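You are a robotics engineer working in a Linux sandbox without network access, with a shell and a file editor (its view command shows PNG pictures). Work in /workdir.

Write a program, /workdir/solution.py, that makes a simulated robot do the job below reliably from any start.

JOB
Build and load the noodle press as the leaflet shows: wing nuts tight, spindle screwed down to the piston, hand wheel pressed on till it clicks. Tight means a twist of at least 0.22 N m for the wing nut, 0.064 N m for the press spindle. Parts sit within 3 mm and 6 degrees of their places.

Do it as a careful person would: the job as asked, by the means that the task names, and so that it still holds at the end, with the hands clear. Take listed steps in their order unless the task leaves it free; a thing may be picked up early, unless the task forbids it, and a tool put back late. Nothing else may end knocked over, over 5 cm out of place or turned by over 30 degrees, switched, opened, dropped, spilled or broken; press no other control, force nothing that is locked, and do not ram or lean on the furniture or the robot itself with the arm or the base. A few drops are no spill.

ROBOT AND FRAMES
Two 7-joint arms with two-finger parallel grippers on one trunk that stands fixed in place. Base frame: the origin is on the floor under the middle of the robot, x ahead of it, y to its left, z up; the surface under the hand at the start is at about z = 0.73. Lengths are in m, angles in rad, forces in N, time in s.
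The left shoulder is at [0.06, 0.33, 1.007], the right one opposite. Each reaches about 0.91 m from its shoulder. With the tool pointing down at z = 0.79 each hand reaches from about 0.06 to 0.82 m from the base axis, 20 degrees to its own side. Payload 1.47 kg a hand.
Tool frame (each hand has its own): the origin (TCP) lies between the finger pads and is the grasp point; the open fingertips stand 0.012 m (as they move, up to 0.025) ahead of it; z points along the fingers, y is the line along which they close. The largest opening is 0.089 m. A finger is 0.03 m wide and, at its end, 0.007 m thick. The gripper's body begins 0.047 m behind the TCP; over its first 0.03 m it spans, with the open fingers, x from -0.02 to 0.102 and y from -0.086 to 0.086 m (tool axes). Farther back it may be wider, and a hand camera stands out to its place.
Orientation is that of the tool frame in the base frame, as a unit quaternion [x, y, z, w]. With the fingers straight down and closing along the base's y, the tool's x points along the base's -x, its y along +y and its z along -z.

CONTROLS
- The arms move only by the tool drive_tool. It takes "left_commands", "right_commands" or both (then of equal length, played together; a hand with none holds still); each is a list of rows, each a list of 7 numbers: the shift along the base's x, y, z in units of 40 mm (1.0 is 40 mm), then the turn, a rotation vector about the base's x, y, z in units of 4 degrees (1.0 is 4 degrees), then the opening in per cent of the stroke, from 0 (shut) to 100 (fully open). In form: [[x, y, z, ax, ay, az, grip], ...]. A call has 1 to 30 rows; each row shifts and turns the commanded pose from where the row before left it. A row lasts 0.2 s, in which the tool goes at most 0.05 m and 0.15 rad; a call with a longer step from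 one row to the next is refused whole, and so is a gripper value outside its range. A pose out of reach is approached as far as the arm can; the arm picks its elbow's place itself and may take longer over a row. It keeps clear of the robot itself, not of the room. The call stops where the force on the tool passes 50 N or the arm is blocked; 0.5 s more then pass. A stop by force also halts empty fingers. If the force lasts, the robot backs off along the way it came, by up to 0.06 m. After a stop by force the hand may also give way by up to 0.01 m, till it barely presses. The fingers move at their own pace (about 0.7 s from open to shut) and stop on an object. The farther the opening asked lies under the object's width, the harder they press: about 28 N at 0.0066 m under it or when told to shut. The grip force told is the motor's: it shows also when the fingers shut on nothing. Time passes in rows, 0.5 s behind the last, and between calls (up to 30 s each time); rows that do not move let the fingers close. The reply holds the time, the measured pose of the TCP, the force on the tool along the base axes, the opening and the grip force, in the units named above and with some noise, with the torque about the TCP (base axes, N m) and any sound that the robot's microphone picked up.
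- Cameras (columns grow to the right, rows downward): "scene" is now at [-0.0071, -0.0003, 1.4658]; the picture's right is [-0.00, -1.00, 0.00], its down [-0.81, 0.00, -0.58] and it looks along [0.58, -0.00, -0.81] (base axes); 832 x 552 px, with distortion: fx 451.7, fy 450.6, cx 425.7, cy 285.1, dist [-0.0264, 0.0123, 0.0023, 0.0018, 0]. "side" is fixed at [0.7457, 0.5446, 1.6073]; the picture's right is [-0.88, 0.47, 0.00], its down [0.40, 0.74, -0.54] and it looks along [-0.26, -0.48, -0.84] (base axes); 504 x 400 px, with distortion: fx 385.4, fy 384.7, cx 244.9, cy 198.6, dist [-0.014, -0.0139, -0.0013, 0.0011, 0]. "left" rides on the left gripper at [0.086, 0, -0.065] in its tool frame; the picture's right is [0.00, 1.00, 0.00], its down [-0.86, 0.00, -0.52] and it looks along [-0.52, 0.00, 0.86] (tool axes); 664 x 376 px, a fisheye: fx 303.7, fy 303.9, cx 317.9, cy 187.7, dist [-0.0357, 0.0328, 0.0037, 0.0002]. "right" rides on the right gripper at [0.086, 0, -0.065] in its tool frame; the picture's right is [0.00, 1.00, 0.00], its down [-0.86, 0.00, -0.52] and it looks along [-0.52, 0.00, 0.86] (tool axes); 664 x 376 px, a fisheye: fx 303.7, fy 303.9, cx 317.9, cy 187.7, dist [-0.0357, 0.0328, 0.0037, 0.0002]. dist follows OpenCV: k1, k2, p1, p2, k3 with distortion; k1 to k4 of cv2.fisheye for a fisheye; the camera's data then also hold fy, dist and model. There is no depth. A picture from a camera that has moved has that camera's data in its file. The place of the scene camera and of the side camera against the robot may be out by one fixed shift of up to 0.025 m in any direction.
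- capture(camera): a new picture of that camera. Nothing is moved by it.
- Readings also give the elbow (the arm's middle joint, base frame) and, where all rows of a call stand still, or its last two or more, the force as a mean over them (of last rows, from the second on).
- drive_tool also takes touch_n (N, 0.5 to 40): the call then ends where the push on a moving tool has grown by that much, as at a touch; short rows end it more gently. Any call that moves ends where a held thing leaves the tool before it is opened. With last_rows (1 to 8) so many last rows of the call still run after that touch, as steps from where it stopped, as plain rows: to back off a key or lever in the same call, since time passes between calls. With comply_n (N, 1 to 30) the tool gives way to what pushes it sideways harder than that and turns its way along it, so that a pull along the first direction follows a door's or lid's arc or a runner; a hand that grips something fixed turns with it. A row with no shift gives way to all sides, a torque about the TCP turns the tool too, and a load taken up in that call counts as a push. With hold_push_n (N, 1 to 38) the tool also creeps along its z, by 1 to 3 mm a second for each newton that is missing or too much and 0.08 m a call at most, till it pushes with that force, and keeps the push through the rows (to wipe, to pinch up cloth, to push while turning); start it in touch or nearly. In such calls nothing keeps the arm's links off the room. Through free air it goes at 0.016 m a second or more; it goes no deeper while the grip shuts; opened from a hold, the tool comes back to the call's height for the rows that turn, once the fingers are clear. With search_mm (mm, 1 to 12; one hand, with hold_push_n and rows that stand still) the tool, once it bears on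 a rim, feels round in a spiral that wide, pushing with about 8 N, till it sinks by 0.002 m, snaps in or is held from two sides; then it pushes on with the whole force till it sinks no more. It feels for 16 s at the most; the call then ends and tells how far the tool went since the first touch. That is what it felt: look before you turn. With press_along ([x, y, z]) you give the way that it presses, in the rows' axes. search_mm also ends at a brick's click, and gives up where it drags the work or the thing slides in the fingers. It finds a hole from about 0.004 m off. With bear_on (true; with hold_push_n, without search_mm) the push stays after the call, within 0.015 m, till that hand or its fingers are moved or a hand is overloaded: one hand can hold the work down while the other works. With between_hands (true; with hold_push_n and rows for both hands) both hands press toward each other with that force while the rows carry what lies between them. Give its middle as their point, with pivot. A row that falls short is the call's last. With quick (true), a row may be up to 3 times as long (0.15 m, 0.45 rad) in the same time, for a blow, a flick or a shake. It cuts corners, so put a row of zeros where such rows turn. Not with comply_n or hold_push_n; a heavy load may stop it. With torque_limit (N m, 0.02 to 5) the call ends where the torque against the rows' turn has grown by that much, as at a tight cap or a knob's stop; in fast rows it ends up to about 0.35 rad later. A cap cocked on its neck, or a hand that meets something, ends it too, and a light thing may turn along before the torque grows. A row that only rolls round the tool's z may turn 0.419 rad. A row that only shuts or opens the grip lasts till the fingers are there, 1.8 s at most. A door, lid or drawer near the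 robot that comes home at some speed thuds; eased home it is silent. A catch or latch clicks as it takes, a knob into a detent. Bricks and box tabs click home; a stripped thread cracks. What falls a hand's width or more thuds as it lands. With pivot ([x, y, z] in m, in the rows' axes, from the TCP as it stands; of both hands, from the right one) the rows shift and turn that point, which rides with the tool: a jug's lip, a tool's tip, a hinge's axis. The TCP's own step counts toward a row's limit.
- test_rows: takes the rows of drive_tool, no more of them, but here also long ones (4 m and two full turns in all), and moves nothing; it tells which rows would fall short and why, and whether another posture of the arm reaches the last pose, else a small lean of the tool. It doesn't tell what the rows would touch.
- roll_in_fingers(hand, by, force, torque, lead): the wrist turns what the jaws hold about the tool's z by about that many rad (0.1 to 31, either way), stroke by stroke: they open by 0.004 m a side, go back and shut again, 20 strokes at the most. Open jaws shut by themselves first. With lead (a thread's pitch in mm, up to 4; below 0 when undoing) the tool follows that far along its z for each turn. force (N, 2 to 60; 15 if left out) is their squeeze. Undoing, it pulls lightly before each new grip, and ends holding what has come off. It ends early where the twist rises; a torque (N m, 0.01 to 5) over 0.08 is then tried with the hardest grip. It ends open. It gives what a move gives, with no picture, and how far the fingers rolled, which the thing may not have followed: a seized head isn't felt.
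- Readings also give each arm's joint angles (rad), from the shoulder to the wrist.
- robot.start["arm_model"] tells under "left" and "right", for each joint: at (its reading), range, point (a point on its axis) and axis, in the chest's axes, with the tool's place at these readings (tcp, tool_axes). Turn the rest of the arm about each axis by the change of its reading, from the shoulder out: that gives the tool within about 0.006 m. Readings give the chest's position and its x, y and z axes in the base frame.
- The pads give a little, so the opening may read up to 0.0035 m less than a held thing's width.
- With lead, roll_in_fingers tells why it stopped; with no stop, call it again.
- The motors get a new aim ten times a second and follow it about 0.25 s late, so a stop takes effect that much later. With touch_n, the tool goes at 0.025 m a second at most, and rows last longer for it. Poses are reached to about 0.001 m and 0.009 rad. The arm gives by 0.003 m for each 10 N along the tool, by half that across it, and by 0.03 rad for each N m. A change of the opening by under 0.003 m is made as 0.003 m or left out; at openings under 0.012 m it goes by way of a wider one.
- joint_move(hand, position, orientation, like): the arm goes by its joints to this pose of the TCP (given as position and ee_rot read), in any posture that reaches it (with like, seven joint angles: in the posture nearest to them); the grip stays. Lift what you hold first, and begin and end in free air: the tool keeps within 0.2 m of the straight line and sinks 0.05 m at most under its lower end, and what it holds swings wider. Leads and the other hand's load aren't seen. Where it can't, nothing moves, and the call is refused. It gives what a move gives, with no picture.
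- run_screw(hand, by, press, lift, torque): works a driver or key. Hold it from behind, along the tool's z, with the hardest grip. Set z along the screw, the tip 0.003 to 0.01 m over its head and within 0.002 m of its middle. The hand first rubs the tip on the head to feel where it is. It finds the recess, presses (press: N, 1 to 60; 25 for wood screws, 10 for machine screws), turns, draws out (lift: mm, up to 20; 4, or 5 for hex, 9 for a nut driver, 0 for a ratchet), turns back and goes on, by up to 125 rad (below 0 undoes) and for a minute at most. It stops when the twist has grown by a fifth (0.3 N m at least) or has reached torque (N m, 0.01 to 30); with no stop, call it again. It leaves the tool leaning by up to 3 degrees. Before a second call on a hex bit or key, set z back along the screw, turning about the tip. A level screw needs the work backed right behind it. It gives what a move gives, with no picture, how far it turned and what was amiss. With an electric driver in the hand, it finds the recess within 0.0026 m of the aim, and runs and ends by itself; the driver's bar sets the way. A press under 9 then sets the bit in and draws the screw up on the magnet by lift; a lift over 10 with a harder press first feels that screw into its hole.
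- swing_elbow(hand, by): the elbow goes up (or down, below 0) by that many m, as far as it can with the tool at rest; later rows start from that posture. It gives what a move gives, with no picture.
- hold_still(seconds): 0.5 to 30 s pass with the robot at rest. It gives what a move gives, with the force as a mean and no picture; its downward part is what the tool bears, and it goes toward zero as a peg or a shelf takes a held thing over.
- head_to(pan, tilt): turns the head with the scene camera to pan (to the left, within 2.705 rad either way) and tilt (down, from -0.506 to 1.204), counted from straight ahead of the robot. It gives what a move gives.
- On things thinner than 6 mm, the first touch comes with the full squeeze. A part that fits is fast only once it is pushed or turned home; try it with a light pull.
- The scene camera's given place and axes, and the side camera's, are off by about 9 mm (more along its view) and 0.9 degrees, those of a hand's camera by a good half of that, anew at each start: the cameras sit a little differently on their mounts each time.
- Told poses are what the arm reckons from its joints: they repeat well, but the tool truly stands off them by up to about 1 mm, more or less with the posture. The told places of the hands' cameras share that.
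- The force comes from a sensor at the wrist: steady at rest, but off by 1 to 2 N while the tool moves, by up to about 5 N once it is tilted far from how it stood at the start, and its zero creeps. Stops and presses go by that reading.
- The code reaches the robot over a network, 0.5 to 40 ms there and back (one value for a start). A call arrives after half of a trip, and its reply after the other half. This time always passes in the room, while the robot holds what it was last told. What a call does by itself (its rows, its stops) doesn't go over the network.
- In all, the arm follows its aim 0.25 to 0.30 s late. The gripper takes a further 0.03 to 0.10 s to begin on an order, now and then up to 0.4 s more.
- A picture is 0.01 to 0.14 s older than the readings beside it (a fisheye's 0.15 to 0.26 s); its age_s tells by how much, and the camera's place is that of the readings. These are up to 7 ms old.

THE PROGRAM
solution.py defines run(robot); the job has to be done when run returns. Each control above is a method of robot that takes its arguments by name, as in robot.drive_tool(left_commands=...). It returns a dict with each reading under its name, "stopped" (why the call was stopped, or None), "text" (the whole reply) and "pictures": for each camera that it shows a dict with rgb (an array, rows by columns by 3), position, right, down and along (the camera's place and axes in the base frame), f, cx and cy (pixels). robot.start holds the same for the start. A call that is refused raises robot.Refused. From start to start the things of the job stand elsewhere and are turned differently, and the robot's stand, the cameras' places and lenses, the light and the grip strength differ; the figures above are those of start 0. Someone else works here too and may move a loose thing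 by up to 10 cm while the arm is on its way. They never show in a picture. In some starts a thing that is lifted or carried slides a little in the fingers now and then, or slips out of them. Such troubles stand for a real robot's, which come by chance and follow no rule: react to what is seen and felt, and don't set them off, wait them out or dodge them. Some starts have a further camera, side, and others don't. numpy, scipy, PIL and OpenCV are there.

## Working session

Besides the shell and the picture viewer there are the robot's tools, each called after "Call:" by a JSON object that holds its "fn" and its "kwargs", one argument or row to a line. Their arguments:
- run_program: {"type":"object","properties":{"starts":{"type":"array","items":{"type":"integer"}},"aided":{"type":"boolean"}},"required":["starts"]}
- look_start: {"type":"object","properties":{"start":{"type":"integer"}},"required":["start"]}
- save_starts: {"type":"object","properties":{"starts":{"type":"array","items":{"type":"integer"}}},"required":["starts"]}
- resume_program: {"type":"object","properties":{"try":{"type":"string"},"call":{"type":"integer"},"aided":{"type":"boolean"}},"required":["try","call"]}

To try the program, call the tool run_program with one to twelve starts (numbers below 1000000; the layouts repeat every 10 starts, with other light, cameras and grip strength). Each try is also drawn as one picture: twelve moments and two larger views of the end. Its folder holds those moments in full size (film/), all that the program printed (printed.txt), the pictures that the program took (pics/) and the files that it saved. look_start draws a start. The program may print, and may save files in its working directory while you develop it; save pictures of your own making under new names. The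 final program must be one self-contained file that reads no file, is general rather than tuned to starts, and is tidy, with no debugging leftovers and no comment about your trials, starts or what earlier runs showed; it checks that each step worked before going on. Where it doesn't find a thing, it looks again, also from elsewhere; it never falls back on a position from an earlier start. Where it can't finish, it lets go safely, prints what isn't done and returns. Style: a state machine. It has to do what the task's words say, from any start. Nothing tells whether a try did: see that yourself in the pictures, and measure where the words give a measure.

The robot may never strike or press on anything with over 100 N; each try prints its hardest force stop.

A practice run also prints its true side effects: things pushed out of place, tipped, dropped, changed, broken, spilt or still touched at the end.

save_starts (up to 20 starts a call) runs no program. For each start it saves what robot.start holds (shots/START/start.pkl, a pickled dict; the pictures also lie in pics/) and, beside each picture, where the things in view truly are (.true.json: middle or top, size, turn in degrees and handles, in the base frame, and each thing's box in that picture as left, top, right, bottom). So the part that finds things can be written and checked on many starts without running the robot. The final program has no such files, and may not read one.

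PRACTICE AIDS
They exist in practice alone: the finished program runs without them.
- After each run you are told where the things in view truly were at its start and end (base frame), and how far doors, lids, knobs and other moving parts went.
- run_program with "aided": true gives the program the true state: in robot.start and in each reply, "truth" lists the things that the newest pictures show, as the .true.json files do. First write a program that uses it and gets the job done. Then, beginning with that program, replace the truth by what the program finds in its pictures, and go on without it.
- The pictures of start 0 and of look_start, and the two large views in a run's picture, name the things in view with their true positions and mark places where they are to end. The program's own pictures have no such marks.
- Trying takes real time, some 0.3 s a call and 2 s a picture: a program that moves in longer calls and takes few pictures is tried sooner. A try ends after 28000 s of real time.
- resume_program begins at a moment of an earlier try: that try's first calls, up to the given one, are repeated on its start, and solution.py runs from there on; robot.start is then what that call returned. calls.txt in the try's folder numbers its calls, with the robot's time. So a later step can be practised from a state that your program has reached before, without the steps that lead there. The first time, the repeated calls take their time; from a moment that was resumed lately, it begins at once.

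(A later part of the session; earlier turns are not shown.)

Call:
{"fn": "run_program", "kwargs": {
  "starts": [0,1,2,3,4,6]
}}

```text
start 0: the program ran to its end; ended at 63 s after 29 calls; force stops 0; side effects: none; picture: runs/012_start0/film.png
truly, at the start (base frame, m): noodle press base middle [0.456, 0.031, 0.818], turned 1.0 degrees; noodle bowl middle [0.58, 0.177, 0.744], turned -83.0 degrees; bamboo sieve middle [0.555, 0.314, 0.749], turned -61.0 degrees; short pillar middle [0.665, 0.088, 0.755], turned -99.0 degrees; long pillar middle [0.428, 0.248, 0.765], turned -55.0 degrees; short pillar middle [0.765, 0.251, 0.755], turned 142.0 degrees; long pillar middle [0.374, 0.172, 0.765], turned 70.0 degrees; ring yoke middle [0.69, -0.053, 0.736], turned -90.0 degrees; press bridge middle [0.768, -0.02, 0.74], turned -90.0 degrees; brass die middle [0.414, -0.338, 0.742], turned 101.0 degrees; copper die middle [0.55, -0.33, 0.742], turned 149.0 degrees; black die middle [0.597, -0.16, 0.742], turned 90.0 degrees; red seal middle [0.717, -0.232, 0.756], turned -87.0 degrees; brass barrel middle [0.637, 0.324, 0.755], turned 178.0 degrees; rice dough middle [0.904, 0.259, 0.754], turned -66.0 degrees; wooden piston middle [0.728, 0.381, 0.742], turned 96.0 degrees
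truly, at the end (base frame, m): noodle press base middle [0.456, 0.031, 0.818], turned 1.0 degrees; noodle bowl middle [0.58, 0.177, 0.744], turned -83.0 degrees; bamboo sieve middle [0.555, 0.314, 0.749], turned -61.0 degrees; short pillar middle [0.665, 0.088, 0.755], turned -99.0 degrees; long pillar middle [0.428, 0.248, 0.765], turned -55.0 degrees; short pillar middle [0.765, 0.251, 0.755], turned 142.0 degrees; long pillar middle [0.374, 0.172, 0.765], turned 70.0 degrees; ring yoke middle [0.69, -0.053, 0.736], turned -90.0 degrees; press bridge middle [0.768, -0.02, 0.74], turned -90.0 degrees; brass die middle [0.486, -0.283, 0.742], turned 107.0 degrees; copper die middle [0.55, -0.33, 0.742], turned 149.0 degrees; black die middle [0.597, -0.16, 0.742], turned 90.0 degrees; red seal middle [0.717, -0.232, 0.756], turned -87.0 degrees; brass barrel middle [0.637, 0.324, 0.755], turned 178.0 degrees; rice dough middle [0.904, 0.259, 0.754], turned -66.0 degrees; wooden piston middle [0.728, 0.381, 0.742], turned 96.0 degrees
done 0 t 62.8 cpu 2 MB 136

start 1: the program ran to its end; ended at 94 s after 47 calls; force stops 0; side effects: none; picture: runs/012_start1/film.png
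truly, at the start (base frame, m): noodle press base middle [0.568, -0.02, 0.818], turned -90.0 degrees; noodle bowl middle [0.55, 0.2, 0.744], turned -111.0 degrees; bamboo sieve middle [0.313, 0.135, 0.749], turned -74.0 degrees; short pillar middle [0.393, 0.23, 0.755], turned -13.0 degrees; long pillar middle [0.783, 0.345, 0.765], turned 30.0 degrees; short pillar middle [0.447, 0.07, 0.755], turned 80.0 degrees; long pillar middle [0.725, 0.325, 0.765], turned -58.0 degrees; ring yoke middle [0.691, -0.045, 0.736], turned 98.0 degrees; press bridge middle [0.768, -0.02, 0.74], turned -90.0 degrees; brass die middle [0.425, -0.048, 0.742], turned -71.0 degrees; copper die middle [0.585, -0.307, 0.742], turned -142.0 degrees; black die middle [0.415, -0.155, 0.742], turned -141.0 degrees; red seal middle [0.713, -0.258, 0.756], turned -75.0 degrees; brass barrel middle [0.694, 0.459, 0.755], turned -30.0 degrees; rice dough middle [0.696, 0.115, 0.754], turned 16.0 degrees; wooden piston middle [0.55, 0.334, 0.742], turned 165.0 degrees
truly, at the end (base frame, m): noodle press base middle [0.568, -0.02, 0.818], turned -90.0 degrees; noodle bowl middle [0.55, 0.2, 0.744], turned -111.0 degrees; bamboo sieve middle [0.313, 0.135, 0.749], turned -74.0 degrees; short pillar middle [0.393, 0.23, 0.755], turned -13.0 degrees; long pillar middle [0.783, 0.345, 0.765], turned 30.0 degrees; short pillar middle [0.447, 0.07, 0.755], turned 80.0 degrees; long pillar middle [0.725, 0.325, 0.765], turned -58.0 degrees; ring yoke middle [0.691, -0.045, 0.736], turned 98.0 degrees; press bridge middle [0.768, -0.02, 0.74], turned -90.0 degrees; brass die middle [0.425, -0.048, 0.742], turned -71.0 degrees; copper die middle [0.585, -0.307, 0.742], turned -142.0 degrees; black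 die middle [0.415, -0.155, 0.742], turned -141.0 degrees; red seal middle [0.714, -0.259, 0.756], turned -75.0 degrees; brass barrel middle [0.694, 0.459, 0.755], turned -30.0 degrees; rice dough middle [0.695, 0.115, 0.754], turned 16.0 degrees; wooden piston middle [0.55, 0.334, 0.742], turned 165.0 degrees
done 0 t 94.1 cpu 2 MB 137

start 2: the program ran to its end; ended at 94 s after 44 calls; force stops 0; side effects: none; picture: runs/012_start2/film.png
truly, at the start (base frame, m): noodle press base middle [0.56, -0.063, 0.818], turned -88.0 degrees; noodle bowl middle [0.33, 0.102, 0.744], turned -74.0 degrees; bamboo sieve middle [0.44, 0.366, 0.749], turned -87.0 degrees; short pillar middle [0.584, 0.129, 0.755], turned -59.0 degrees; long pillar middle [0.578, 0.208, 0.765], turned -27.0 degrees; short pillar middle [0.866, 0.302, 0.755], turned 169.0 degrees; long pillar middle [0.489, 0.255, 0.765], turned -165.0 degrees; ring yoke middle [0.689, -0.014, 0.736], turned -88.0 degrees; press bridge middle [0.761, 0.036, 0.74], turned -93.0 degrees; brass die middle [0.413, -0.098, 0.742], turned -148.0 degrees; copper die middle [0.485, -0.362, 0.742], turned -24.0 degrees; black die middle [0.564, -0.278, 0.742], turned 16.0 degrees; red seal middle [0.721, -0.245, 0.756], turned -90.0 degrees; brass barrel middle [0.585, 0.325, 0.755], turned -7.0 degrees; rice dough middle [0.627, 0.385, 0.754], turned 40.0 degrees; wooden piston middle [0.737, 0.341, 0.742], turned -125.0 degrees
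truly, at the end (base frame, m): noodle press base middle [0.56, -0.063, 0.818], turned -88.0 degrees; noodle bowl middle [0.33, 0.102, 0.744], turned -74.0 degrees; bamboo sieve middle [0.44, 0.366, 0.749], turned -87.0 degrees; short pillar middle [0.584, 0.129, 0.755], turned -59.0 degrees; long pillar middle [0.578, 0.208, 0.765], turned -27.0 degrees; short pillar middle [0.866, 0.302, 0.755], turned 169.0 degrees; long pillar middle [0.489, 0.255, 0.765], turned -165.0 degrees; ring yoke middle [0.689, -0.014, 0.736], turned -88.0 degrees; press bridge middle [0.761, 0.036, 0.74], turned -93.0 degrees; brass die middle [0.413, -0.098, 0.742], turned -148.0 degrees; copper die middle [0.485, -0.362, 0.742], turned -24.0 degrees; black die middle [0.564, -0.278, 0.742], turned 16.0 degrees; red seal middle [0.721, -0.244, 0.756], turned -90.0 degrees; brass barrel middle [0.585, 0.325, 0.755], turned -7.0 degrees; rice dough middle [0.627, 0.384, 0.754], turned 40.0 degrees; wooden piston middle [0.737, 0.341, 0.742], turned -125.0 degrees
done 0 t 94.2 cpu 2 MB 138

start 3: the program ran to its end; ended at 72 s after 41 calls; force stops 0; side effects: none; picture: runs/012_start3/film.png
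truly, at the start (base frame, m): noodle press base middle [0.461, 0.093, 0.818], turned 10.0 degrees; noodle bowl middle [0.414, 0.28, 0.744], turned 59.0 degrees; bamboo sieve middle [0.536, 0.267, 0.749], turned -99.0 degrees; short pillar middle [0.744, 0.477, 0.755], turned 32.0 degrees; long pillar middle [0.83, 0.326, 0.765], turned 124.0 degrees; short pillar middle [0.599, 0.312, 0.755], turned 179.0 degrees; long pillar middle [0.78, 0.364, 0.765], turned -146.0 degrees; ring yoke middle [0.7, -0.008, 0.736], turned -90.0 degrees; press bridge middle [0.768, 0.03, 0.74], turned -90.0 degrees; brass die middle [0.59, -0.067, 0.742], turned 89.0 degrees; copper die middle [0.294, -0.195, 0.742], turned -22.0 degrees; black die middle [0.501, -0.066, 0.742], turned 150.0 degrees; red seal middle [0.718, -0.22, 0.756], turned -87.0 degrees; brass barrel middle [0.651, 0.238, 0.755], turned 66.0 degrees; rice dough middle [0.568, 0.441, 0.754], turned 123.0 degrees; wooden piston middle [0.656, 0.338, 0.742], turned 168.0 degrees
truly, at the end (base frame, m): noodle press base middle [0.461, 0.093, 0.818], turned 10.0 degrees; noodle bowl middle [0.414, 0.28, 0.744], turned 59.0 degrees; bamboo sieve middle [0.536, 0.267, 0.749], turned -99.0 degrees; short pillar middle [0.744, 0.477, 0.755], turned 32.0 degrees; long pillar middle [0.83, 0.326, 0.765], turned 124.0 degrees; short pillar middle [0.599, 0.312, 0.755], turned 179.0 degrees; long pillar middle [0.78, 0.364, 0.765], turned -146.0 degrees; ring yoke middle [0.7, -0.008, 0.736], turned -90.0 degrees; press bridge middle [0.768, 0.03, 0.74], turned -90.0 degrees; brass die middle [0.649, -0.135, 0.742], turned 82.0 degrees; copper die middle [0.294, -0.195, 0.742], turned -22.0 degrees; black die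 middle [0.501, -0.066, 0.742], turned 150.0 degrees; red seal middle [0.717, -0.221, 0.756], turned -87.0 degrees; brass barrel middle [0.651, 0.238, 0.755], turned 66.0 degrees; rice dough middle [0.568, 0.44, 0.754], turned 123.0 degrees; wooden piston middle [0.656, 0.338, 0.742], turned 168.0 degrees
done 0 t 72.4 cpu 2 MB 138

start 4: the program ran to its end; ended at 48 s after 24 calls; force stops 0; side effects: none; picture: runs/012_start4/film.png
truly, at the start (base frame, m): noodle press base middle [0.463, -0.094, 0.818], turned 178.0 degrees; noodle bowl middle [0.393, 0.25, 0.744], turned 4.0 degrees; bamboo sieve middle [0.59, 0.108, 0.749], turned 97.0 degrees; short pillar middle [0.516, 0.051, 0.755], turned -52.0 degrees; long pillar middle [0.574, 0.331, 0.765], turned -109.0 degrees; short pillar middle [0.723, 0.434, 0.755], turned 152.0 degrees; long pillar middle [0.601, 0.197, 0.765], turned 33.0 degrees; ring yoke middle [0.684, -0.071, 0.736], turned -89.0 degrees; press bridge middle [0.768, -0.02, 0.74], turned -90.0 degrees; brass die middle [0.525, -0.265, 0.742], turned 3.0 degrees; copper die middle [0.384, -0.306, 0.742], turned 78.0 degrees; black die middle [0.466, -0.387, 0.742], turned -120.0 degrees; red seal middle [0.721, -0.245, 0.756], turned -90.0 degrees; brass barrel middle [0.374, 0.104, 0.755], turned -31.0 degrees; rice dough middle [0.83, 0.276, 0.754], turned -128.0 degrees; wooden piston middle [0.626, 0.339, 0.742], turned -13.0 degrees
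truly, at the end (base frame, m): noodle press base middle [0.463, -0.094, 0.818], turned 178.0 degrees; noodle bowl middle [0.393, 0.25, 0.744], turned 4.0 degrees; bamboo sieve middle [0.59, 0.108, 0.749], turned 97.0 degrees; short pillar middle [0.516, 0.051, 0.755], turned -52.0 degrees; long pillar middle [0.574, 0.331, 0.765], turned -109.0 degrees; short pillar middle [0.723, 0.434, 0.755], turned 152.0 degrees; long pillar middle [0.601, 0.197, 0.765], turned 33.0 degrees; ring yoke middle [0.684, -0.071, 0.736], turned -89.0 degrees; press bridge middle [0.768, -0.02, 0.74], turned -90.0 degrees; brass die middle [0.525, -0.265, 0.742], turned 3.0 degrees; copper die middle [0.384, -0.306, 0.742], turned 78.0 degrees; black die middle [0.466, -0.387, 0.742], turned -120.0 degrees; red seal middle [0.721, -0.246, 0.756], turned -90.0 degrees; brass barrel middle [0.374, 0.104, 0.755], turned -31.0 degrees; rice dough middle [0.83, 0.276, 0.754], turned -128.0 degrees; wooden piston middle [0.626, 0.339, 0.742], turned -13.0 degrees
done 0 t 47.6 cpu 1 MB 135

start 6: the program ran to its end; ended at 63 s after 32 calls; force stops 0; side effects: np dough is still touched; picture: runs/012_start6/film.png
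truly, at the start (base frame, m): noodle press base middle [0.574, -0.014, 0.818], turned -89.0 degrees; noodle bowl middle [0.543, 0.194, 0.744], turned -99.0 degrees; bamboo sieve middle [0.533, 0.363, 0.749], turned 121.0 degrees; short pillar middle [0.415, 0.07, 0.755], turned -9.0 degrees; long pillar middle [0.805, 0.262, 0.765], turned -155.0 degrees; short pillar middle [0.659, 0.214, 0.755], turned 32.0 degrees; long pillar middle [0.361, 0.121, 0.765], turned 123.0 degrees; ring yoke middle [0.689, -0.029, 0.736], turned -90.0 degrees; press bridge middle [0.768, -0.02, 0.74], turned -90.0 degrees; brass die middle [0.437, -0.353, 0.742], turned 84.0 degrees; copper die middle [0.36, -0.264, 0.742], turned 33.0 degrees; black die middle [0.377, -0.159, 0.742], turned 123.0 degrees; red seal middle [0.732, -0.243, 0.756], turned -101.0 degrees; brass barrel middle [0.634, 0.31, 0.755], turned -114.0 degrees; rice dough middle [0.652, 0.152, 0.754], turned -96.0 degrees; wooden piston middle [0.746, 0.172, 0.742], turned -6.0 degrees
truly, at the end (base frame, m): noodle press base middle [0.574, -0.014, 0.818], turned -89.0 degrees; noodle bowl middle [0.543, 0.194, 0.744], turned -99.0 degrees; bamboo sieve middle [0.533, 0.363, 0.749], turned 121.0 degrees; short pillar middle [0.415, 0.07, 0.755], turned -9.0 degrees; long pillar middle [0.805, 0.262, 0.765], turned -155.0 degrees; short pillar middle [0.659, 0.214, 0.755], turned 32.0 degrees; long pillar middle [0.361, 0.121, 0.765], turned 123.0 degrees; ring yoke middle [0.689, -0.029, 0.736], turned -90.0 degrees; press bridge middle [0.768, -0.02, 0.74], turned -90.0 degrees; brass die middle [0.437, -0.353, 0.742], turned 84.0 degrees; copper die middle [0.36, -0.264, 0.742], turned 33.0 degrees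; black die middle [0.377, -0.159, 0.742], turned 123.0 degrees; red seal middle [0.732, -0.244, 0.756], turned -101.0 degrees; brass barrel middle [0.634, 0.31, 0.755], turned -114.0 degrees; rice dough middle [0.653, 0.152, 0.755], turned -96.0 degrees; wooden piston middle [0.746, 0.172, 0.742], turned -6.0 degrees
XPERIMENT(job) if EXPERIMENT else job.run(state)
    ~~~~~~~~~~^^^^^
  File "solution.py", line 1918, in EXPERIMENT
    L.move(shifted(t, 0.03 * UP)); L.move(t); L.set_opening(0.05); L.look(); L.move(shifted(t, 0.08 * UP))
                                   ~~~~~~^^^
  File "solution.py", line 987, in move
    self.follow(line(self.aim, goal, step, 0.08))
    ~~~~~~~~~~~^^^^^^^^^^^^^^^^^^^^^^^^^^^^^^^^^^
  File "solution.py", line 978, in follow
    raise Trouble(stopped)
<run_path>.Trouble: stopped in row 5 (left hand): the held thing left the tool; the commanded pose is now the measured one

done 0 t 63.4 cpu 2 MB 137
```

```bash
cd /workdir; ls; wc -l src/*.py devtail.py ex2.py; cat ex2.py; for k in 0 1 2; do echo ==== $k; cat runs/012_start$k/log.txt | cut -c1-260 | head -70; done
```

```text
body.py
build.sh
cal0.py
cam.py
dev.py
devtail.py
ex1.py
ex2.py
ih.py
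lg.py
meas0.py
meas1.py
meas2.py
meas3.py
mont.py
ov.py
pics
prep.py
r1.py
runs
shots
solution.py
src
st.py
start0
t1.py
t10.py
t11.py
t12.py
t2.py
t3.py
t3b.py
t4.py
t5.py
t6.py
t7.py
t8.py
t9.py
tmp
vis.py
   12 src/00_head.py
  236 src/10_geometry.py
  134 src/20_parts.py
  189 src/30_view.py
   66 src/40_mount.py
  226 src/50_find.py
  155 src/60_arm.py
  300 src/70_plan.py
   63 src/80_steps.py
  400 src/90_job.py
   98 devtail.py
   36 ex2.py
 1915 total
def EXPERIMENT(job):
    k = which(job.robot); L, R = job.arms; rb = job.robot; job.now = 'exp'
    sq, tipz = {0: (0.006, -0.001), 1: (0.009, -0.001), 2: (0.006, -0.003), 3: (0.012, -0.002), 4: (0.006, 0.001), 6: (0.009, 0.001)}[k]
    job.park(L); job.park(R)
    def like(arm):
        q = list(arm.reply[f'{arm.name}_joint angles']); b = arm.bearing(arm.pose)
        return [float(-arm.side * b), -0.5, 0, q[3], 0, q[5], float(arm.side * arm.posture(arm.pose)[6])]
    if k in (0, 1, 2):
        for x, y, heading, lean in LOOKOUTS[4:8 if k else 7]:
            job.travel(R, pointing((x, -y, LOOKOUT_HEIGHT), -heading, lean))
        if k == 2:
            job.park(R)
            R.read(rb.joint_move(hand='right', position=R.pose[:3, 3].tolist(), orientation=Rotation.from_matrix(R.pose[:3, :3]).as_quat().tolist(), like=like(R))); R.aim = R.pose
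        else:
            R.read(rb.swing_elbow(hand='right', by=0.3)); log(R.reply['right_elbow'])
            R.read(rb.swing_elbow(hand='right', by=0.3)); log(R.reply['right_elbow'])
    seal, die_ = job.named('seal'), job.named('brass die')
    job.plan = Plan(R, seal, None, None, None, None)
    head = yaw_of(job.named('stand').pose); head = wrapped(head, 180) if abs(wrapped(head, 180)) < 45 else wrapped(head + 90, 180)
    def tool(p, w=0.04): return pointing(p[:3, 3] + (tipz + fingertip(w - sq)) * UP, head)
    R.opening = 0.062; job.travel(R, backed_off(tool(seal.pose), 0.06)); R.read(rb.swing_elbow(hand='right', by=0.3))
    seal.pose = fitted(seal, [R.look()], job.things, 0.004).pose
    R.move(tool(seal.pose)); seal.pose = fitted(seal, [R.look()], job.things, 0.003).pose; R.move(tool(seal.pose))
    R.set_opening(0.04 - sq); R.follow([R.aim]); R.look()
    R.move(shifted(R.aim, 0.035 * UP), 0.008); R.look()
    seat = shifted(die_.pose, (0.024 - min(tipz, 0)) * UP)
    job.travel(R, shifted(tool(seat), 0.05 * UP)); v = R.look()
    die_.pose = fitted(die_, [v], job.things, 0.003).pose; seat = shifted(die_.pose, (0.024 - tipz + 0.001) * UP)
    R.move(shifted(tool(seat), 0.005 * UP)); R.feel(tool(seat), 0.001); R.look()
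    R.set_opening(0.05); R.move(shifted(R.aim, 0.05 * UP), 0.008); R.look()
    job.park(R)
    dough = job.named('dough'); t = L.drawn_in(pointing(dough.pose[:3, 3] + (0.028 + 0.025) * UP, 0))
    if gap(t, frame(dough.pose[:3, 3] + 0.053 * UP)) < 0.001:
        L.opening = 0.054; job.travel(L, backed_off(t, 0.07)); L.move(t); L.look()
        for w in (0.029, 0.026, 0.023)[:{1: 3, 2: 2, 3: 3}.get(k, 1)]: L.set_opening(w); L.follow([L.aim]); L.look()
        L.move(shifted(t, 0.03 * UP)); L.move(t); L.set_opening(0.05); L.look(); L.move(shifted(t, 0.08 * UP))
==== 0
/workdir/runs/012_start0
  #1 t7  l n30  [0.3091, 0.4805, 1.0966] F [-0.5, 0.1, 0.1] T [-0.01, -0.07, 0.0] w 0.0889 0.0 q [-19 -36  -8  -5 -10] 
  #2 t9  l n7  [0.3007, 0.5014, 1.099] F [-0.08, -0.01, -0.08] T [0.03, 0.02, 0.0] w 0.0889 0.0 q [-23 -35  -8  -5   0] 
  #3 t15  r n30  [0.3081, -0.4802, 1.0965] F [-0.2, 0.4, -0.1] T [-0.05, -0.02, -0.01] w 0.0889 0.1 q [  7 -41 -24 -16   3] 
  #4 t17  r n7  [0.3002, -0.4998, 1.1009] F [0.13, -0.26, -0.05] T [0.06, 0.02, 0.0] w 0.0889 0.3 q [  3 -40 -25 -16  13] 
  #5 t24  r n29  [0.5994, -0.1496, 0.98] F [0.12, 0.11, -0.27] T [0.02, 0.0, 0.0] w 0.0889 0.0 q [ 37  20 -23   8 -76] 
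  #6 t28  r n21  [0.6795, -0.0196, 0.9807] F [0.12, -0.07, 0.03] T [0.03, 0.0, 0.0] w 0.0889 0.1 q [ 51  27 -28  16  -2] 
  #7 t32  r n15  [0.7191, -0.2795, 0.9802] F [0.09, -0.32, 0.14] T [0.03, 0.04, 0.03] w 0.0889 0.1 q [ 37  22 -36  19  -8] 
  #8 t33 swing_elbow r n0 {'hand': 'right', 'by': 0.3} [0.7191, -0.2796, 0.9803] F [0.0, 0.0, 0.3] T [0.02, 0.04, -0.01] w 0.0889 0.1 q [ 26  19 -24  10  -2]  right hand out of reach, approached as far as the arm can: row 1
[0.1972, -0.286, 1.2669]
  #9 t34 swing_elbow r n0 {'hand': 'right', 'by': 0.3} [0.7191, -0.2795, 0.9802] F [0.1, 0.0, 0.1] T [0.01, 0.04, -0.01] w 0.0889 0.1 q [ 26  19 -24  10  -2]  right hand out of reach, approached as far as the arm can: row 1
[0.1972, -0.285, 1.267]
  #10 t37  r n12  [0.7168, -0.2314, 0.8384] F [0.08, -0.04, 0.04] T [0.02, 0.0, 0.0] w 0.062 0.1 q [ 19  47 -17  14  -1] 
  #11 t38 swing_elbow r n0 {'hand': 'right', 'by': 0.3} [0.7168, -0.2314, 0.8385] F [0.1, -0.2, 0.1] T [0.02, 0.03, 0.0] w 0.062 0.0 q [ 19  47 -17  14  -1]  right hand out of reach, approached as far as the arm can: row 1
  #12 capture
    fit seal 0.70 d [-0.28 -0.87  0.  ] rot [0. 0. 0.] at [0.7164, -0.232, 0.754]
  #13 t40  r n8  [0.7157, -0.2322, 0.7777] F [0.01, -0.19, 0.19] T [0.04, -0.02, 0.01] w 0.062 0.0 q [ 19  52 -16  14  -2] 
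  #14 capture
    fit seal 0.58 d [-0.48 -0.21  0.  ] rot [0. 0. 0.] at [0.7159, -0.2322, 0.754]
  #15 t42  r n4  [0.7158, -0.2322, 0.7779] F [0.0, -0.15, 0.31] T [0.03, 0.0, 0.01] w 0.062 0.1 q [ 19  52 -16  14  -2] 
  #16 t44  r n3  [0.7158, -0.2322, 0.778] F [-0.03, -0.15, 0.39] T [0.04, 0.01, 0.01] w 0.0347 1.5 q [ 19  52 -16  14  -2] 
  #17 t45  r n4  [0.7158, -0.2322, 0.7779] F [-0.01, -0.19, 0.4] T [0.04, 0.03, 0.01] w 0.0343 0.0 q [ 19  52 -16  14  -2] 
  #18 capture
  #19 t47  r n8  [0.7159, -0.2319, 0.8134] F [-0.19, 0.01, 0.04] T [0.04, -0.05, -0.01] w 0.0339 0.0 q [ 19  49 -16  14  -2] 
  #20 capture
  #21 t51  r n18  [0.4133, -0.3372, 0.8292] F [0.25, 0.05, -0.07] T [-0.02, 0.0, 0.0] w 0.0339 0.1 q [ 20  -9 -22  -5   0] 
  #22 capture
    fit brass die 0.75 d [-0.11 -0.79  0.  ] rot [0. 0. 0.] at [0.4134, -0.3383, 0.73]
  #23 t53  r n6  [0.4137, -0.3383, 0.7847] F [0.11, -0.1, -0.05] T [0.04, 0.01, 0.0] w 0.0339 0.0 q [ 21   0 -23   0  -4] 
  #24 t55  r n6 {'touch_n': 3.5} [0.4137, -0.3384, 0.7802] F [-0.1, 0.1, 0.3] T [-0.01, -0.01, 0.0] w 0.0339 0.1 q [ 21   1 -23   0  -4] 
  #25 capture
  #26 t56  r n3  [0.4137, -0.3385, 0.7802] F [-0.02, 0.01, 0.15] T [-0.02, -0.01, 0.0] w 0.0499 0.1 q [ 21   1 -23   0  -4] 
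  #27 t59  r n10  [0.4144, -0.338, 0.8298] F [-0.05, 0.1, 0.03] T [-0.01, -0.01, -0.01] w 0.0499 0.1 q [ 20  -9 -22  -6   0] 
  #28 capture
  #29 t63  r n16  [0.3003, -0.4996, 1.0995] F [-0.26, -0.03, 0.19] T [0.0, 0.01, -0.01] w 0.0499 0.1 q [  2 -40 -24 -15  13] 
==== 1
/workdir/runs/012_start1
  #1 t7  l n30  [0.3089, 0.4758, 1.0951] F [0.0, -0.2, -0.1] T [0.03, 0.02, -0.01] w 0.0887 0.1 q [-17 -37  -9  -5  -9] 
  #2 t9  l n7  [0.299, 0.4989, 1.1006] F [-0.07, 0.05, -0.05] T [0.01, 0.0, 0.0] w 0.0887 0.0 q [-22 -36  -9  -5   1] 
  #3 t15  r n30  [0.3078, -0.4803, 1.096] F [0.4, -0.1, -0.4] T [0.02, 0.06, 0.0] w 0.0887 0.0 q [  6 -41 -24 -15   3] 
  #4 t17  r n7  [0.3009, -0.4989, 1.0995] F [0.11, 0.26, -0.09] T [-0.03, 0.04, 0.0] w 0.0887 0.0 q [  1 -40 -23 -15  12] 
  #5 t24  r n29  [0.6004, -0.1486, 0.9803] F [0.31, -0.04, -0.29] T [0.04, 0.0, 0.0] w 0.0887 0.0 q [ 34  20 -18   6 -75] 
  #6 t28  r n21  [0.6798, -0.0185, 0.9807] F [0.22, -0.15, -0.21] T [0.03, 0.01, 0.03] w 0.0887 0.1 q [ 50  27 -27  13  -1] 
  #7 t32  r n15  [0.7194, -0.2794, 0.9808] F [0.24, -0.23, -0.4] T [0.01, -0.01, 0.01] w 0.0887 0.0 q [ 36  21 -35  18  -7] 
  #8 t36  r n16  [0.4205, -0.2203, 0.9801] F [-0.06, -0.13, -0.4] T [0.03, 0.01, 0.02] w 0.0887 0.0 q [ 47 -39 -24 -37  47] 
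  #9 t37 swing_elbow r n0 {'hand': 'right', 'by': 0.3} [0.4203, -0.2203, 0.9799] F [0.6, -0.2, -0.3] T [0.02, 0.06, 0.01] w 0.0887 0.3 q [ 38 -37 -17 -30  42]  right hand out of reach, approached as far as the arm can: row 1
[-0.037, -0.4249, 1.2719]
  #10 t37 swing_elbow r n0 {'hand': 'right', 'by': 0.3} [0.4205, -0.2204, 0.9802] F [0.2, -0.3, -0.3] T [0.04, 0.0, 0.02] w 0.0887 0.0 q [ 38 -37 -17 -30  42]  right hand out of reach, approached as far as the arm can: row 1
[-0.037, -0.4249, 1.2719]
  #11 t42  r n17  [0.7137, -0.2591, 0.8387] F [0.33, -0.19, -0.43] T [0.04, 0.06, 0.0] w 0.0619 0.1 q [ 22  47 -23  19 -19] 
  #12 t43 swing_elbow r n0 {'hand': 'right', 'by': 0.3} [0.7142, -0.2588, 0.8383] F [0.3, 0.0, -0.3] T [-0.01, 0.04, 0.0] w 0.0619 0.1 q [ 17  46 -16  13 -16]  right hand out of reach, approached as far as the arm can: row 1
  #13 capture
    fit seal 0.68 d [ 0.49 -1.45  0.  ] rot [0. 0. 0.] at [0.7146, -0.2601, 0.754]
  #14 t45  r n8  [0.7144, -0.26, 0.7782] F [0.33, -0.07, -0.16] T [0.02, 0.03, 0.0] w 0.0619 0.0 q [ 16  50 -15  14 -16] 
  #15 capture
    fit seal 0.53 d [-0.98  0.53  0.  ] rot [0. 0. 0.] at [0.7137, -0.2596, 0.754]
  #16 t46  r n4  [0.7136, -0.2602, 0.7783] F [0.45, -0.17, 0.0] T [0.0, 0.07, 0.0] w 0.0619 0.0 q [ 16  50 -15  14 -16] 
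  #17 t48  r n3  [0.7137, -0.2602, 0.7786] F [0.39, -0.11, 0.21] T [0.02, 0.08, 0.0] w 0.0304 1.3 q [ 16  50 -15  14 -16] 
  #18 t49  r n4  [0.7137, -0.2602, 0.7785] F [0.4, -0.12, 0.26] T [0.02, 0.06, 0.0] w 0.0304 0.6 q [ 16  50 -15  14 -16] 
  #19 capture
  #20 t51  r n8  [0.7137, -0.2599, 0.8132] F [0.32, -0.06, -0.04] T [0.01, 0.05, -0.01] w 0.0296 0.1 q [ 17  47 -15  13 -16] 
  #21 capture
  #22 t57  r n26  [0.4255, -0.0487, 0.8295] F [0.39, 0.03, -0.14] T [0.01, 0.03, 0.0] w 0.0296 0.1 q [41 10 -3  1 22] 
  #23 capture
    fit brass die 0.74 d [ 0.33 -0.56  0.  ] rot [0. 0. 0.] at [0.4262, -0.0492, 0.73]
  #24 t59  r n6  [0.4257, -0.0497, 0.7854] F [0.28, 0.11, -0.15] T [-0.02, 0.04, 0.0] w 0.0296 0.0 q [44 16 -6  3 20] 
  #25 t61  r n7 {'touch_n': 3.5} [0.4259, -0.0494, 0.7798] F [0.1, 0.3, 0.3] T [-0.05, 0.01, 0.0] w 0.0296 0.1 q [44 17 -6  3 20] 
  #26 capture
  #27 t62  r n3  [0.4259, -0.0494, 0.7798] F [0.24, 0.16, 0.1] T [-0.02, 0.02, 0.0] w 0.0496 0.1 q [44 17 -6  3 20] 
  #28 t65  r n10  [0.4259, -0.0499, 0.8297] F [0.26, -0.21, -0.16] T [0.03, 0.04, 0.0] w 0.0496 0.0 q [44 10 -6  2 21] 
  #29 capture
  #30 t70  r n23  [0.2993, -0.5004, 1.0993] F [-0.05, -0.25, -0.03] T [0.0, 0.01, 0.0] w 0.0496 0.1 q [  9 -43 -28 -19  17] 
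  #31 t76  l n25  [0.6974, 0.1138, 0.8542] F [-0.19, -0.3, -0.1] T [0.02, -0.02, -0.01] w 0.054 0.0 q [12 48 12 -9 23] 
  #32 t78  l n8  [0.6974, 0.114, 0.7835] F [-0.22, -0.3, -0.18] T [0.06, -0.01, 0.0] w 0.054 0.0 q [ 12  53  11 -10  24] 
  #33 capture
  #34 t80  l n3  [0.6975, 0.1139, 0.7837] F [-0.31, -0.28, 0.07] T [0.01, -0.03, 0.0] w 0.0283 1.7 q [ 12  53  11 -10  23] 
  #35 t81  l n4  [0.6975, 0.1139, 0.7837] F [-0.32, -0.26, 0.04] T [0.01, -0.03, 0.01] w 0.0283 1.2 q [ 12  53  11 -10  23] 
  #36 capture
  #37 t82  l n3  [0.6975, 0.1139, 0.784] F [-0.33, -0.28, 0.06] T [0.14, -0.06, 0.0] w 0.0289 5.3 q [ 12  53  11 -10  23] stopped in row 3 (left hand): the held thing left the tool; the comman
  #38 t84  l n4  [0.6978, 0.1139, 0.7842] F [-0.32, -0.35, 0.17] T [0.04, -0.05, 0.0] w 0.0264 4.2 q [ 12  53  11 -10  23] 
  #39 capture
  #40 t85  l n3  [0.6978, 0.1139, 0.7842] F [-0.3, -0.33, 0.12] T [0.07, -0.06, 0.0] w 0.0249 8.5 q [ 12  53  11 -10  23] 
  #41 t86  l n4  [0.6978, 0.1139, 0.7842] F [-0.35, -0.27, 0.07] T [0.08, -0.05, 0.0] w 0.0249 8.7 q [ 12  53  11 -10  23] 
  #42 capture
  #43 t89  l n5  [0.6965, 0.1149, 0.8132] F [-0.43, -0.18, -0.52] T [0.01, -0.07, -0.01] w 0.0249 7.2 q [ 12  51  11 -10  23] 
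  #44 t90  l n6  [0.6966, 0.1147, 0.7841] F [-0.02, -0.44, 1.81] T [0.03, -0.02, 0.0] w 0.0253 6.6 q [ 12  53  11 -10  23] 
  #45 t92  l n3  [0.6964, 0.1148, 0.7827] F [-0.16, -0.23, 0.2] T [0.06, -0.03, 0.0] w 0.0496 0.0 q [ 12  53  11 -10  23] 
  #46 capture
  #47 t94  l n9  [0.6966, 0.1155, 0.8623] F [-0.25, -0.29, -0.1] T [0.02, -0.03, 0.0] w 0.0496 0.1 q [12 48 11 -9 23] 
==== 2
/workdir/runs/012_start2
  #1 t7  l n30  [0.3082, 0.4742, 1.095] F [-0.5, 0.0, 0.4] T [0.01, -0.06, 0.01] w 0.0888 0.0 q [-16 -37 -10  -6  -8] 
  #2 t9  l n7  [0.2985, 0.4992, 1.1011] F [-0.21, 0.11, 0.06] T [0.01, 0.0, 0.0] w 0.0888 0.1 q [-21 -36 -10  -6   1] 
  #3 t15  r n30  [0.3092, -0.486, 1.0932] F [0.4, -0.1, -0.1] T [0.0, 0.06, 0.0] w 0.0888 0.0 q [  0 -39 -21 -13  -1] 
  #4 t17  r n7  [0.3002, -0.4986, 1.0988] F [0.04, 0.02, 0.11] T [-0.03, -0.01, 0.0] w 0.0888 0.1 q [ -5 -39 -20 -12   9] 
  #5 t23  r n29  [0.5991, -0.1488, 0.9797] F [0.3, 0.03, 0.08] T [-0.02, 0.02, 0.0] w 0.0888 0.0 q [ 29  19 -12   4 -74] 
  #6 t28  r n21  [0.6789, -0.0183, 0.9798] F [0.15, -0.02, 0.19] T [-0.01, -0.02, -0.01] w 0.0888 0.0 q [ 46  25 -22   9   2] 
  #7 t32  r n15  [0.7187, -0.2792, 0.9801] F [0.08, -0.23, 0.13] T [-0.03, 0.0, -0.01] w 0.0888 0.2 q [ 32  20 -30  14  -5] 
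  #8 t35  r n16  [0.4195, -0.2201, 0.9796] F [-0.15, -0.13, 0.04] T [0.05, 0.03, 0.02] w 0.0888 0.0 q [ 39 -37 -18 -31  43] 
  #9 t39  r n17  [0.299, -0.4999, 1.0995] F [0.04, -0.2, 0.12] T [0.0, 0.03, 0.0] w 0.0888 0.1 q [ 24 -49 -35 -26  25] 
  #10 t41 joint_move r n0 {'hand': 'right', 'position': [0.299, -0.4999, 1.0995], 'orientation': [0.9663837305266544, -0.2571020897984992, 0.0, -0.0010003972365700358], 'like': [-0.6195673845872803, -0.5, 0, 2.178, 0, 1.702, -0.09952254425420382]} [0.2985, -0.
  #11 t47  r n23  [0.7211, -0.2439, 0.8368] F [0.31, -0.01, -0.05] T [0.02, 0.03, 0.0] w 0.062 0.0 q [ -8  49  24 -20  17] 
  #12 t48 swing_elbow r n0 {'hand': 'right', 'by': 0.3} [0.7212, -0.2439, 0.837] F [0.2, -0.2, -0.1] T [0.01, 0.04, 0.0] w 0.062 0.0 q [ -3  48  16 -13  14]  right hand out of reach, approached as far as the arm can: row 1
  #13 capture
    fit seal 0.69 d [-0.18  0.21  0.  ] rot [0. 0. 0.] at [0.7201, -0.2446, 0.754]
  #14 t50  r n8  [0.7206, -0.2436, 0.7762] F [0.31, -0.01, -0.05] T [0.02, 0.05, 0.0] w 0.062 0.0 q [ -2  52  15 -14  14] 
  #15 capture
    fit seal 0.59 d [-0.02 -0.54  0.  ] rot [0. 0. 0.] at [0.72, -0.2452, 0.754]
  #16 t52  r n4  [0.7207, -0.2447, 0.7763] F [0.09, -0.04, 0.05] T [0.01, -0.01, 0.0] w 0.062 0.0 q [ -2  52  14 -14  14] 
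  #17 t53  r n3  [0.7207, -0.2448, 0.7765] F [0.08, -0.1, 0.38] T [0.01, 0.01, -0.01] w 0.0345 1.0 q [ -2  52  14 -14  14] 
  #18 t54  r n4  [0.7206, -0.2447, 0.7763] F [0.19, -0.12, 0.31] T [-0.02, 0.02, 0.0] w 0.0345 0.4 q [ -2  52  14 -14  14] 
  #19 capture
  #20 t56  r n8  [0.7212, -0.2452, 0.8115] F [0.27, -0.07, 0.06] T [-0.02, 0.04, 0.0] w 0.0341 0.0 q [ -2  50  15 -13  14] 
  #21 capture
  #22 t62  r n25  [0.4129, -0.0979, 0.8289] F [0.43, 0.06, -0.22] T [0.0, 0.01, 0.01] w 0.0341 0.1 q [ 7  4 26 -3 35] 
  #23 capture
    fit brass die 0.63 d [0.27 0.39 0.  ] rot [0. 0. 0.] at [0.4127, -0.0979, 0.73]
  #24 t64  r n6  [0.413, -0.0978, 0.7852] F [0.43, -0.06, 0.01] T [0.03, 0.04, 0.0] w 0.0341 0.1 q [ 8 11 24 -9 40] 
  #25 t66  r n7 {'touch_n': 3.5} [0.413, -0.0975, 0.7798] F [0.3, -0.1, 0.3] T [0.02, 0.04, 0.0] w 0.0341 0.0 q [  9  12  24 -10  40] 
  #26 capture
  #27 t67  r n3  [0.413, -0.0975, 0.7798] F [0.31, -0.05, 0.14] T [0.02, 0.02, 0.0] w 0.0501 0.0 q [  9  12  24 -10  40] 
  #28 t70  r n10  [0.4128, -0.0973, 0.8296] F [0.2, -0.15, 0.1] T [0.02, 0.07, -0.01] w 0.0501 0.0 q [ 8  4 26 -3 35] 
  #29 capture
  #30 t74  r n21  [0.2993, -0.4997, 1.0999] F [0.17, -0.25, 0.13] T [0.02, 0.03, -0.01] w 0.0501 0.0 q [-19 -36 -11  -6   2] 
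  #31 t79  l n20  [0.6267, 0.3832, 0.853] F [-0.35, -0.05, -0.05] T [0.01, -0.05, 0.0] w 0.054 0.0 q [-5 26  0  0 -5] 
  #32 t82  l n8  [0.6266, 0.3843, 0.783] F [-0.12, 0.04, -0.15] T [0.01, -0.02, 0.0] w 0.054 0.1 q [-5 33  0  0 -6] 
  #33 capture
  #34 t83  l n3  [0.6267, 0.3842, 0.7831] F [-0.13, -0.08, 0.24] T [0.03, -0.02, 0.0] w 0.0296 1.1 q [-5 32  0  0 -6] 
  #35 t84  l n4  [0.6267, 0.3842, 0.7831] F [-0.01, -0.07, 0.42] T [0.01, -0.04, 0.0] w 0.0296 0.7 q [-5 32  0  0 -6] 
  #36 capture
  #37 t86  l n3  [0.6266, 0.3842, 0.7832] F [0.0, -0.03, 0.31] T [0.02, -0.03, 0.0] w 0.0276 2.5 q [-5 32  0  0 -6] 
  #38 t87  l n4  [0.6267, 0.3842, 0.7832] F [-0.11, -0.05, 0.23] T [0.02, 0.01, 0.0] w 0.0276 2.4 q [-5 32  0  0 -6] 
  #39 capture
  #40 t89  l n5  [0.6269, 0.384, 0.813] F [-0.34, 0.11, -0.46] T [-0.02, -0.02, -0.01] w 0.0276 3.1 q [-5 30  0  0 -5] 
  #41 t90  l n6  [0.6267, 0.3839, 0.7831] F [-0.14, -0.1, -0.09] T [0.0, -0.04, -0.01] w 0.0276 2.2 q [-5 33  0  0 -5] 
  #42 t92  l n3  [0.6267, 0.3839, 0.783] F [-0.15, -0.12, -0.09] T [0.01, -0.02, -0.01] w 0.0504 0.0 q [-5 33  0  0 -5] 
  #43 capture
  #44 t94  l n9  [0.6266, 0.3839, 0.8625] F [-0.25, -0.03, -0.05] T [0.01, 0.0, -0.01] w 0.0504 0.0 q [-5 25  0  0 -5] 
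```

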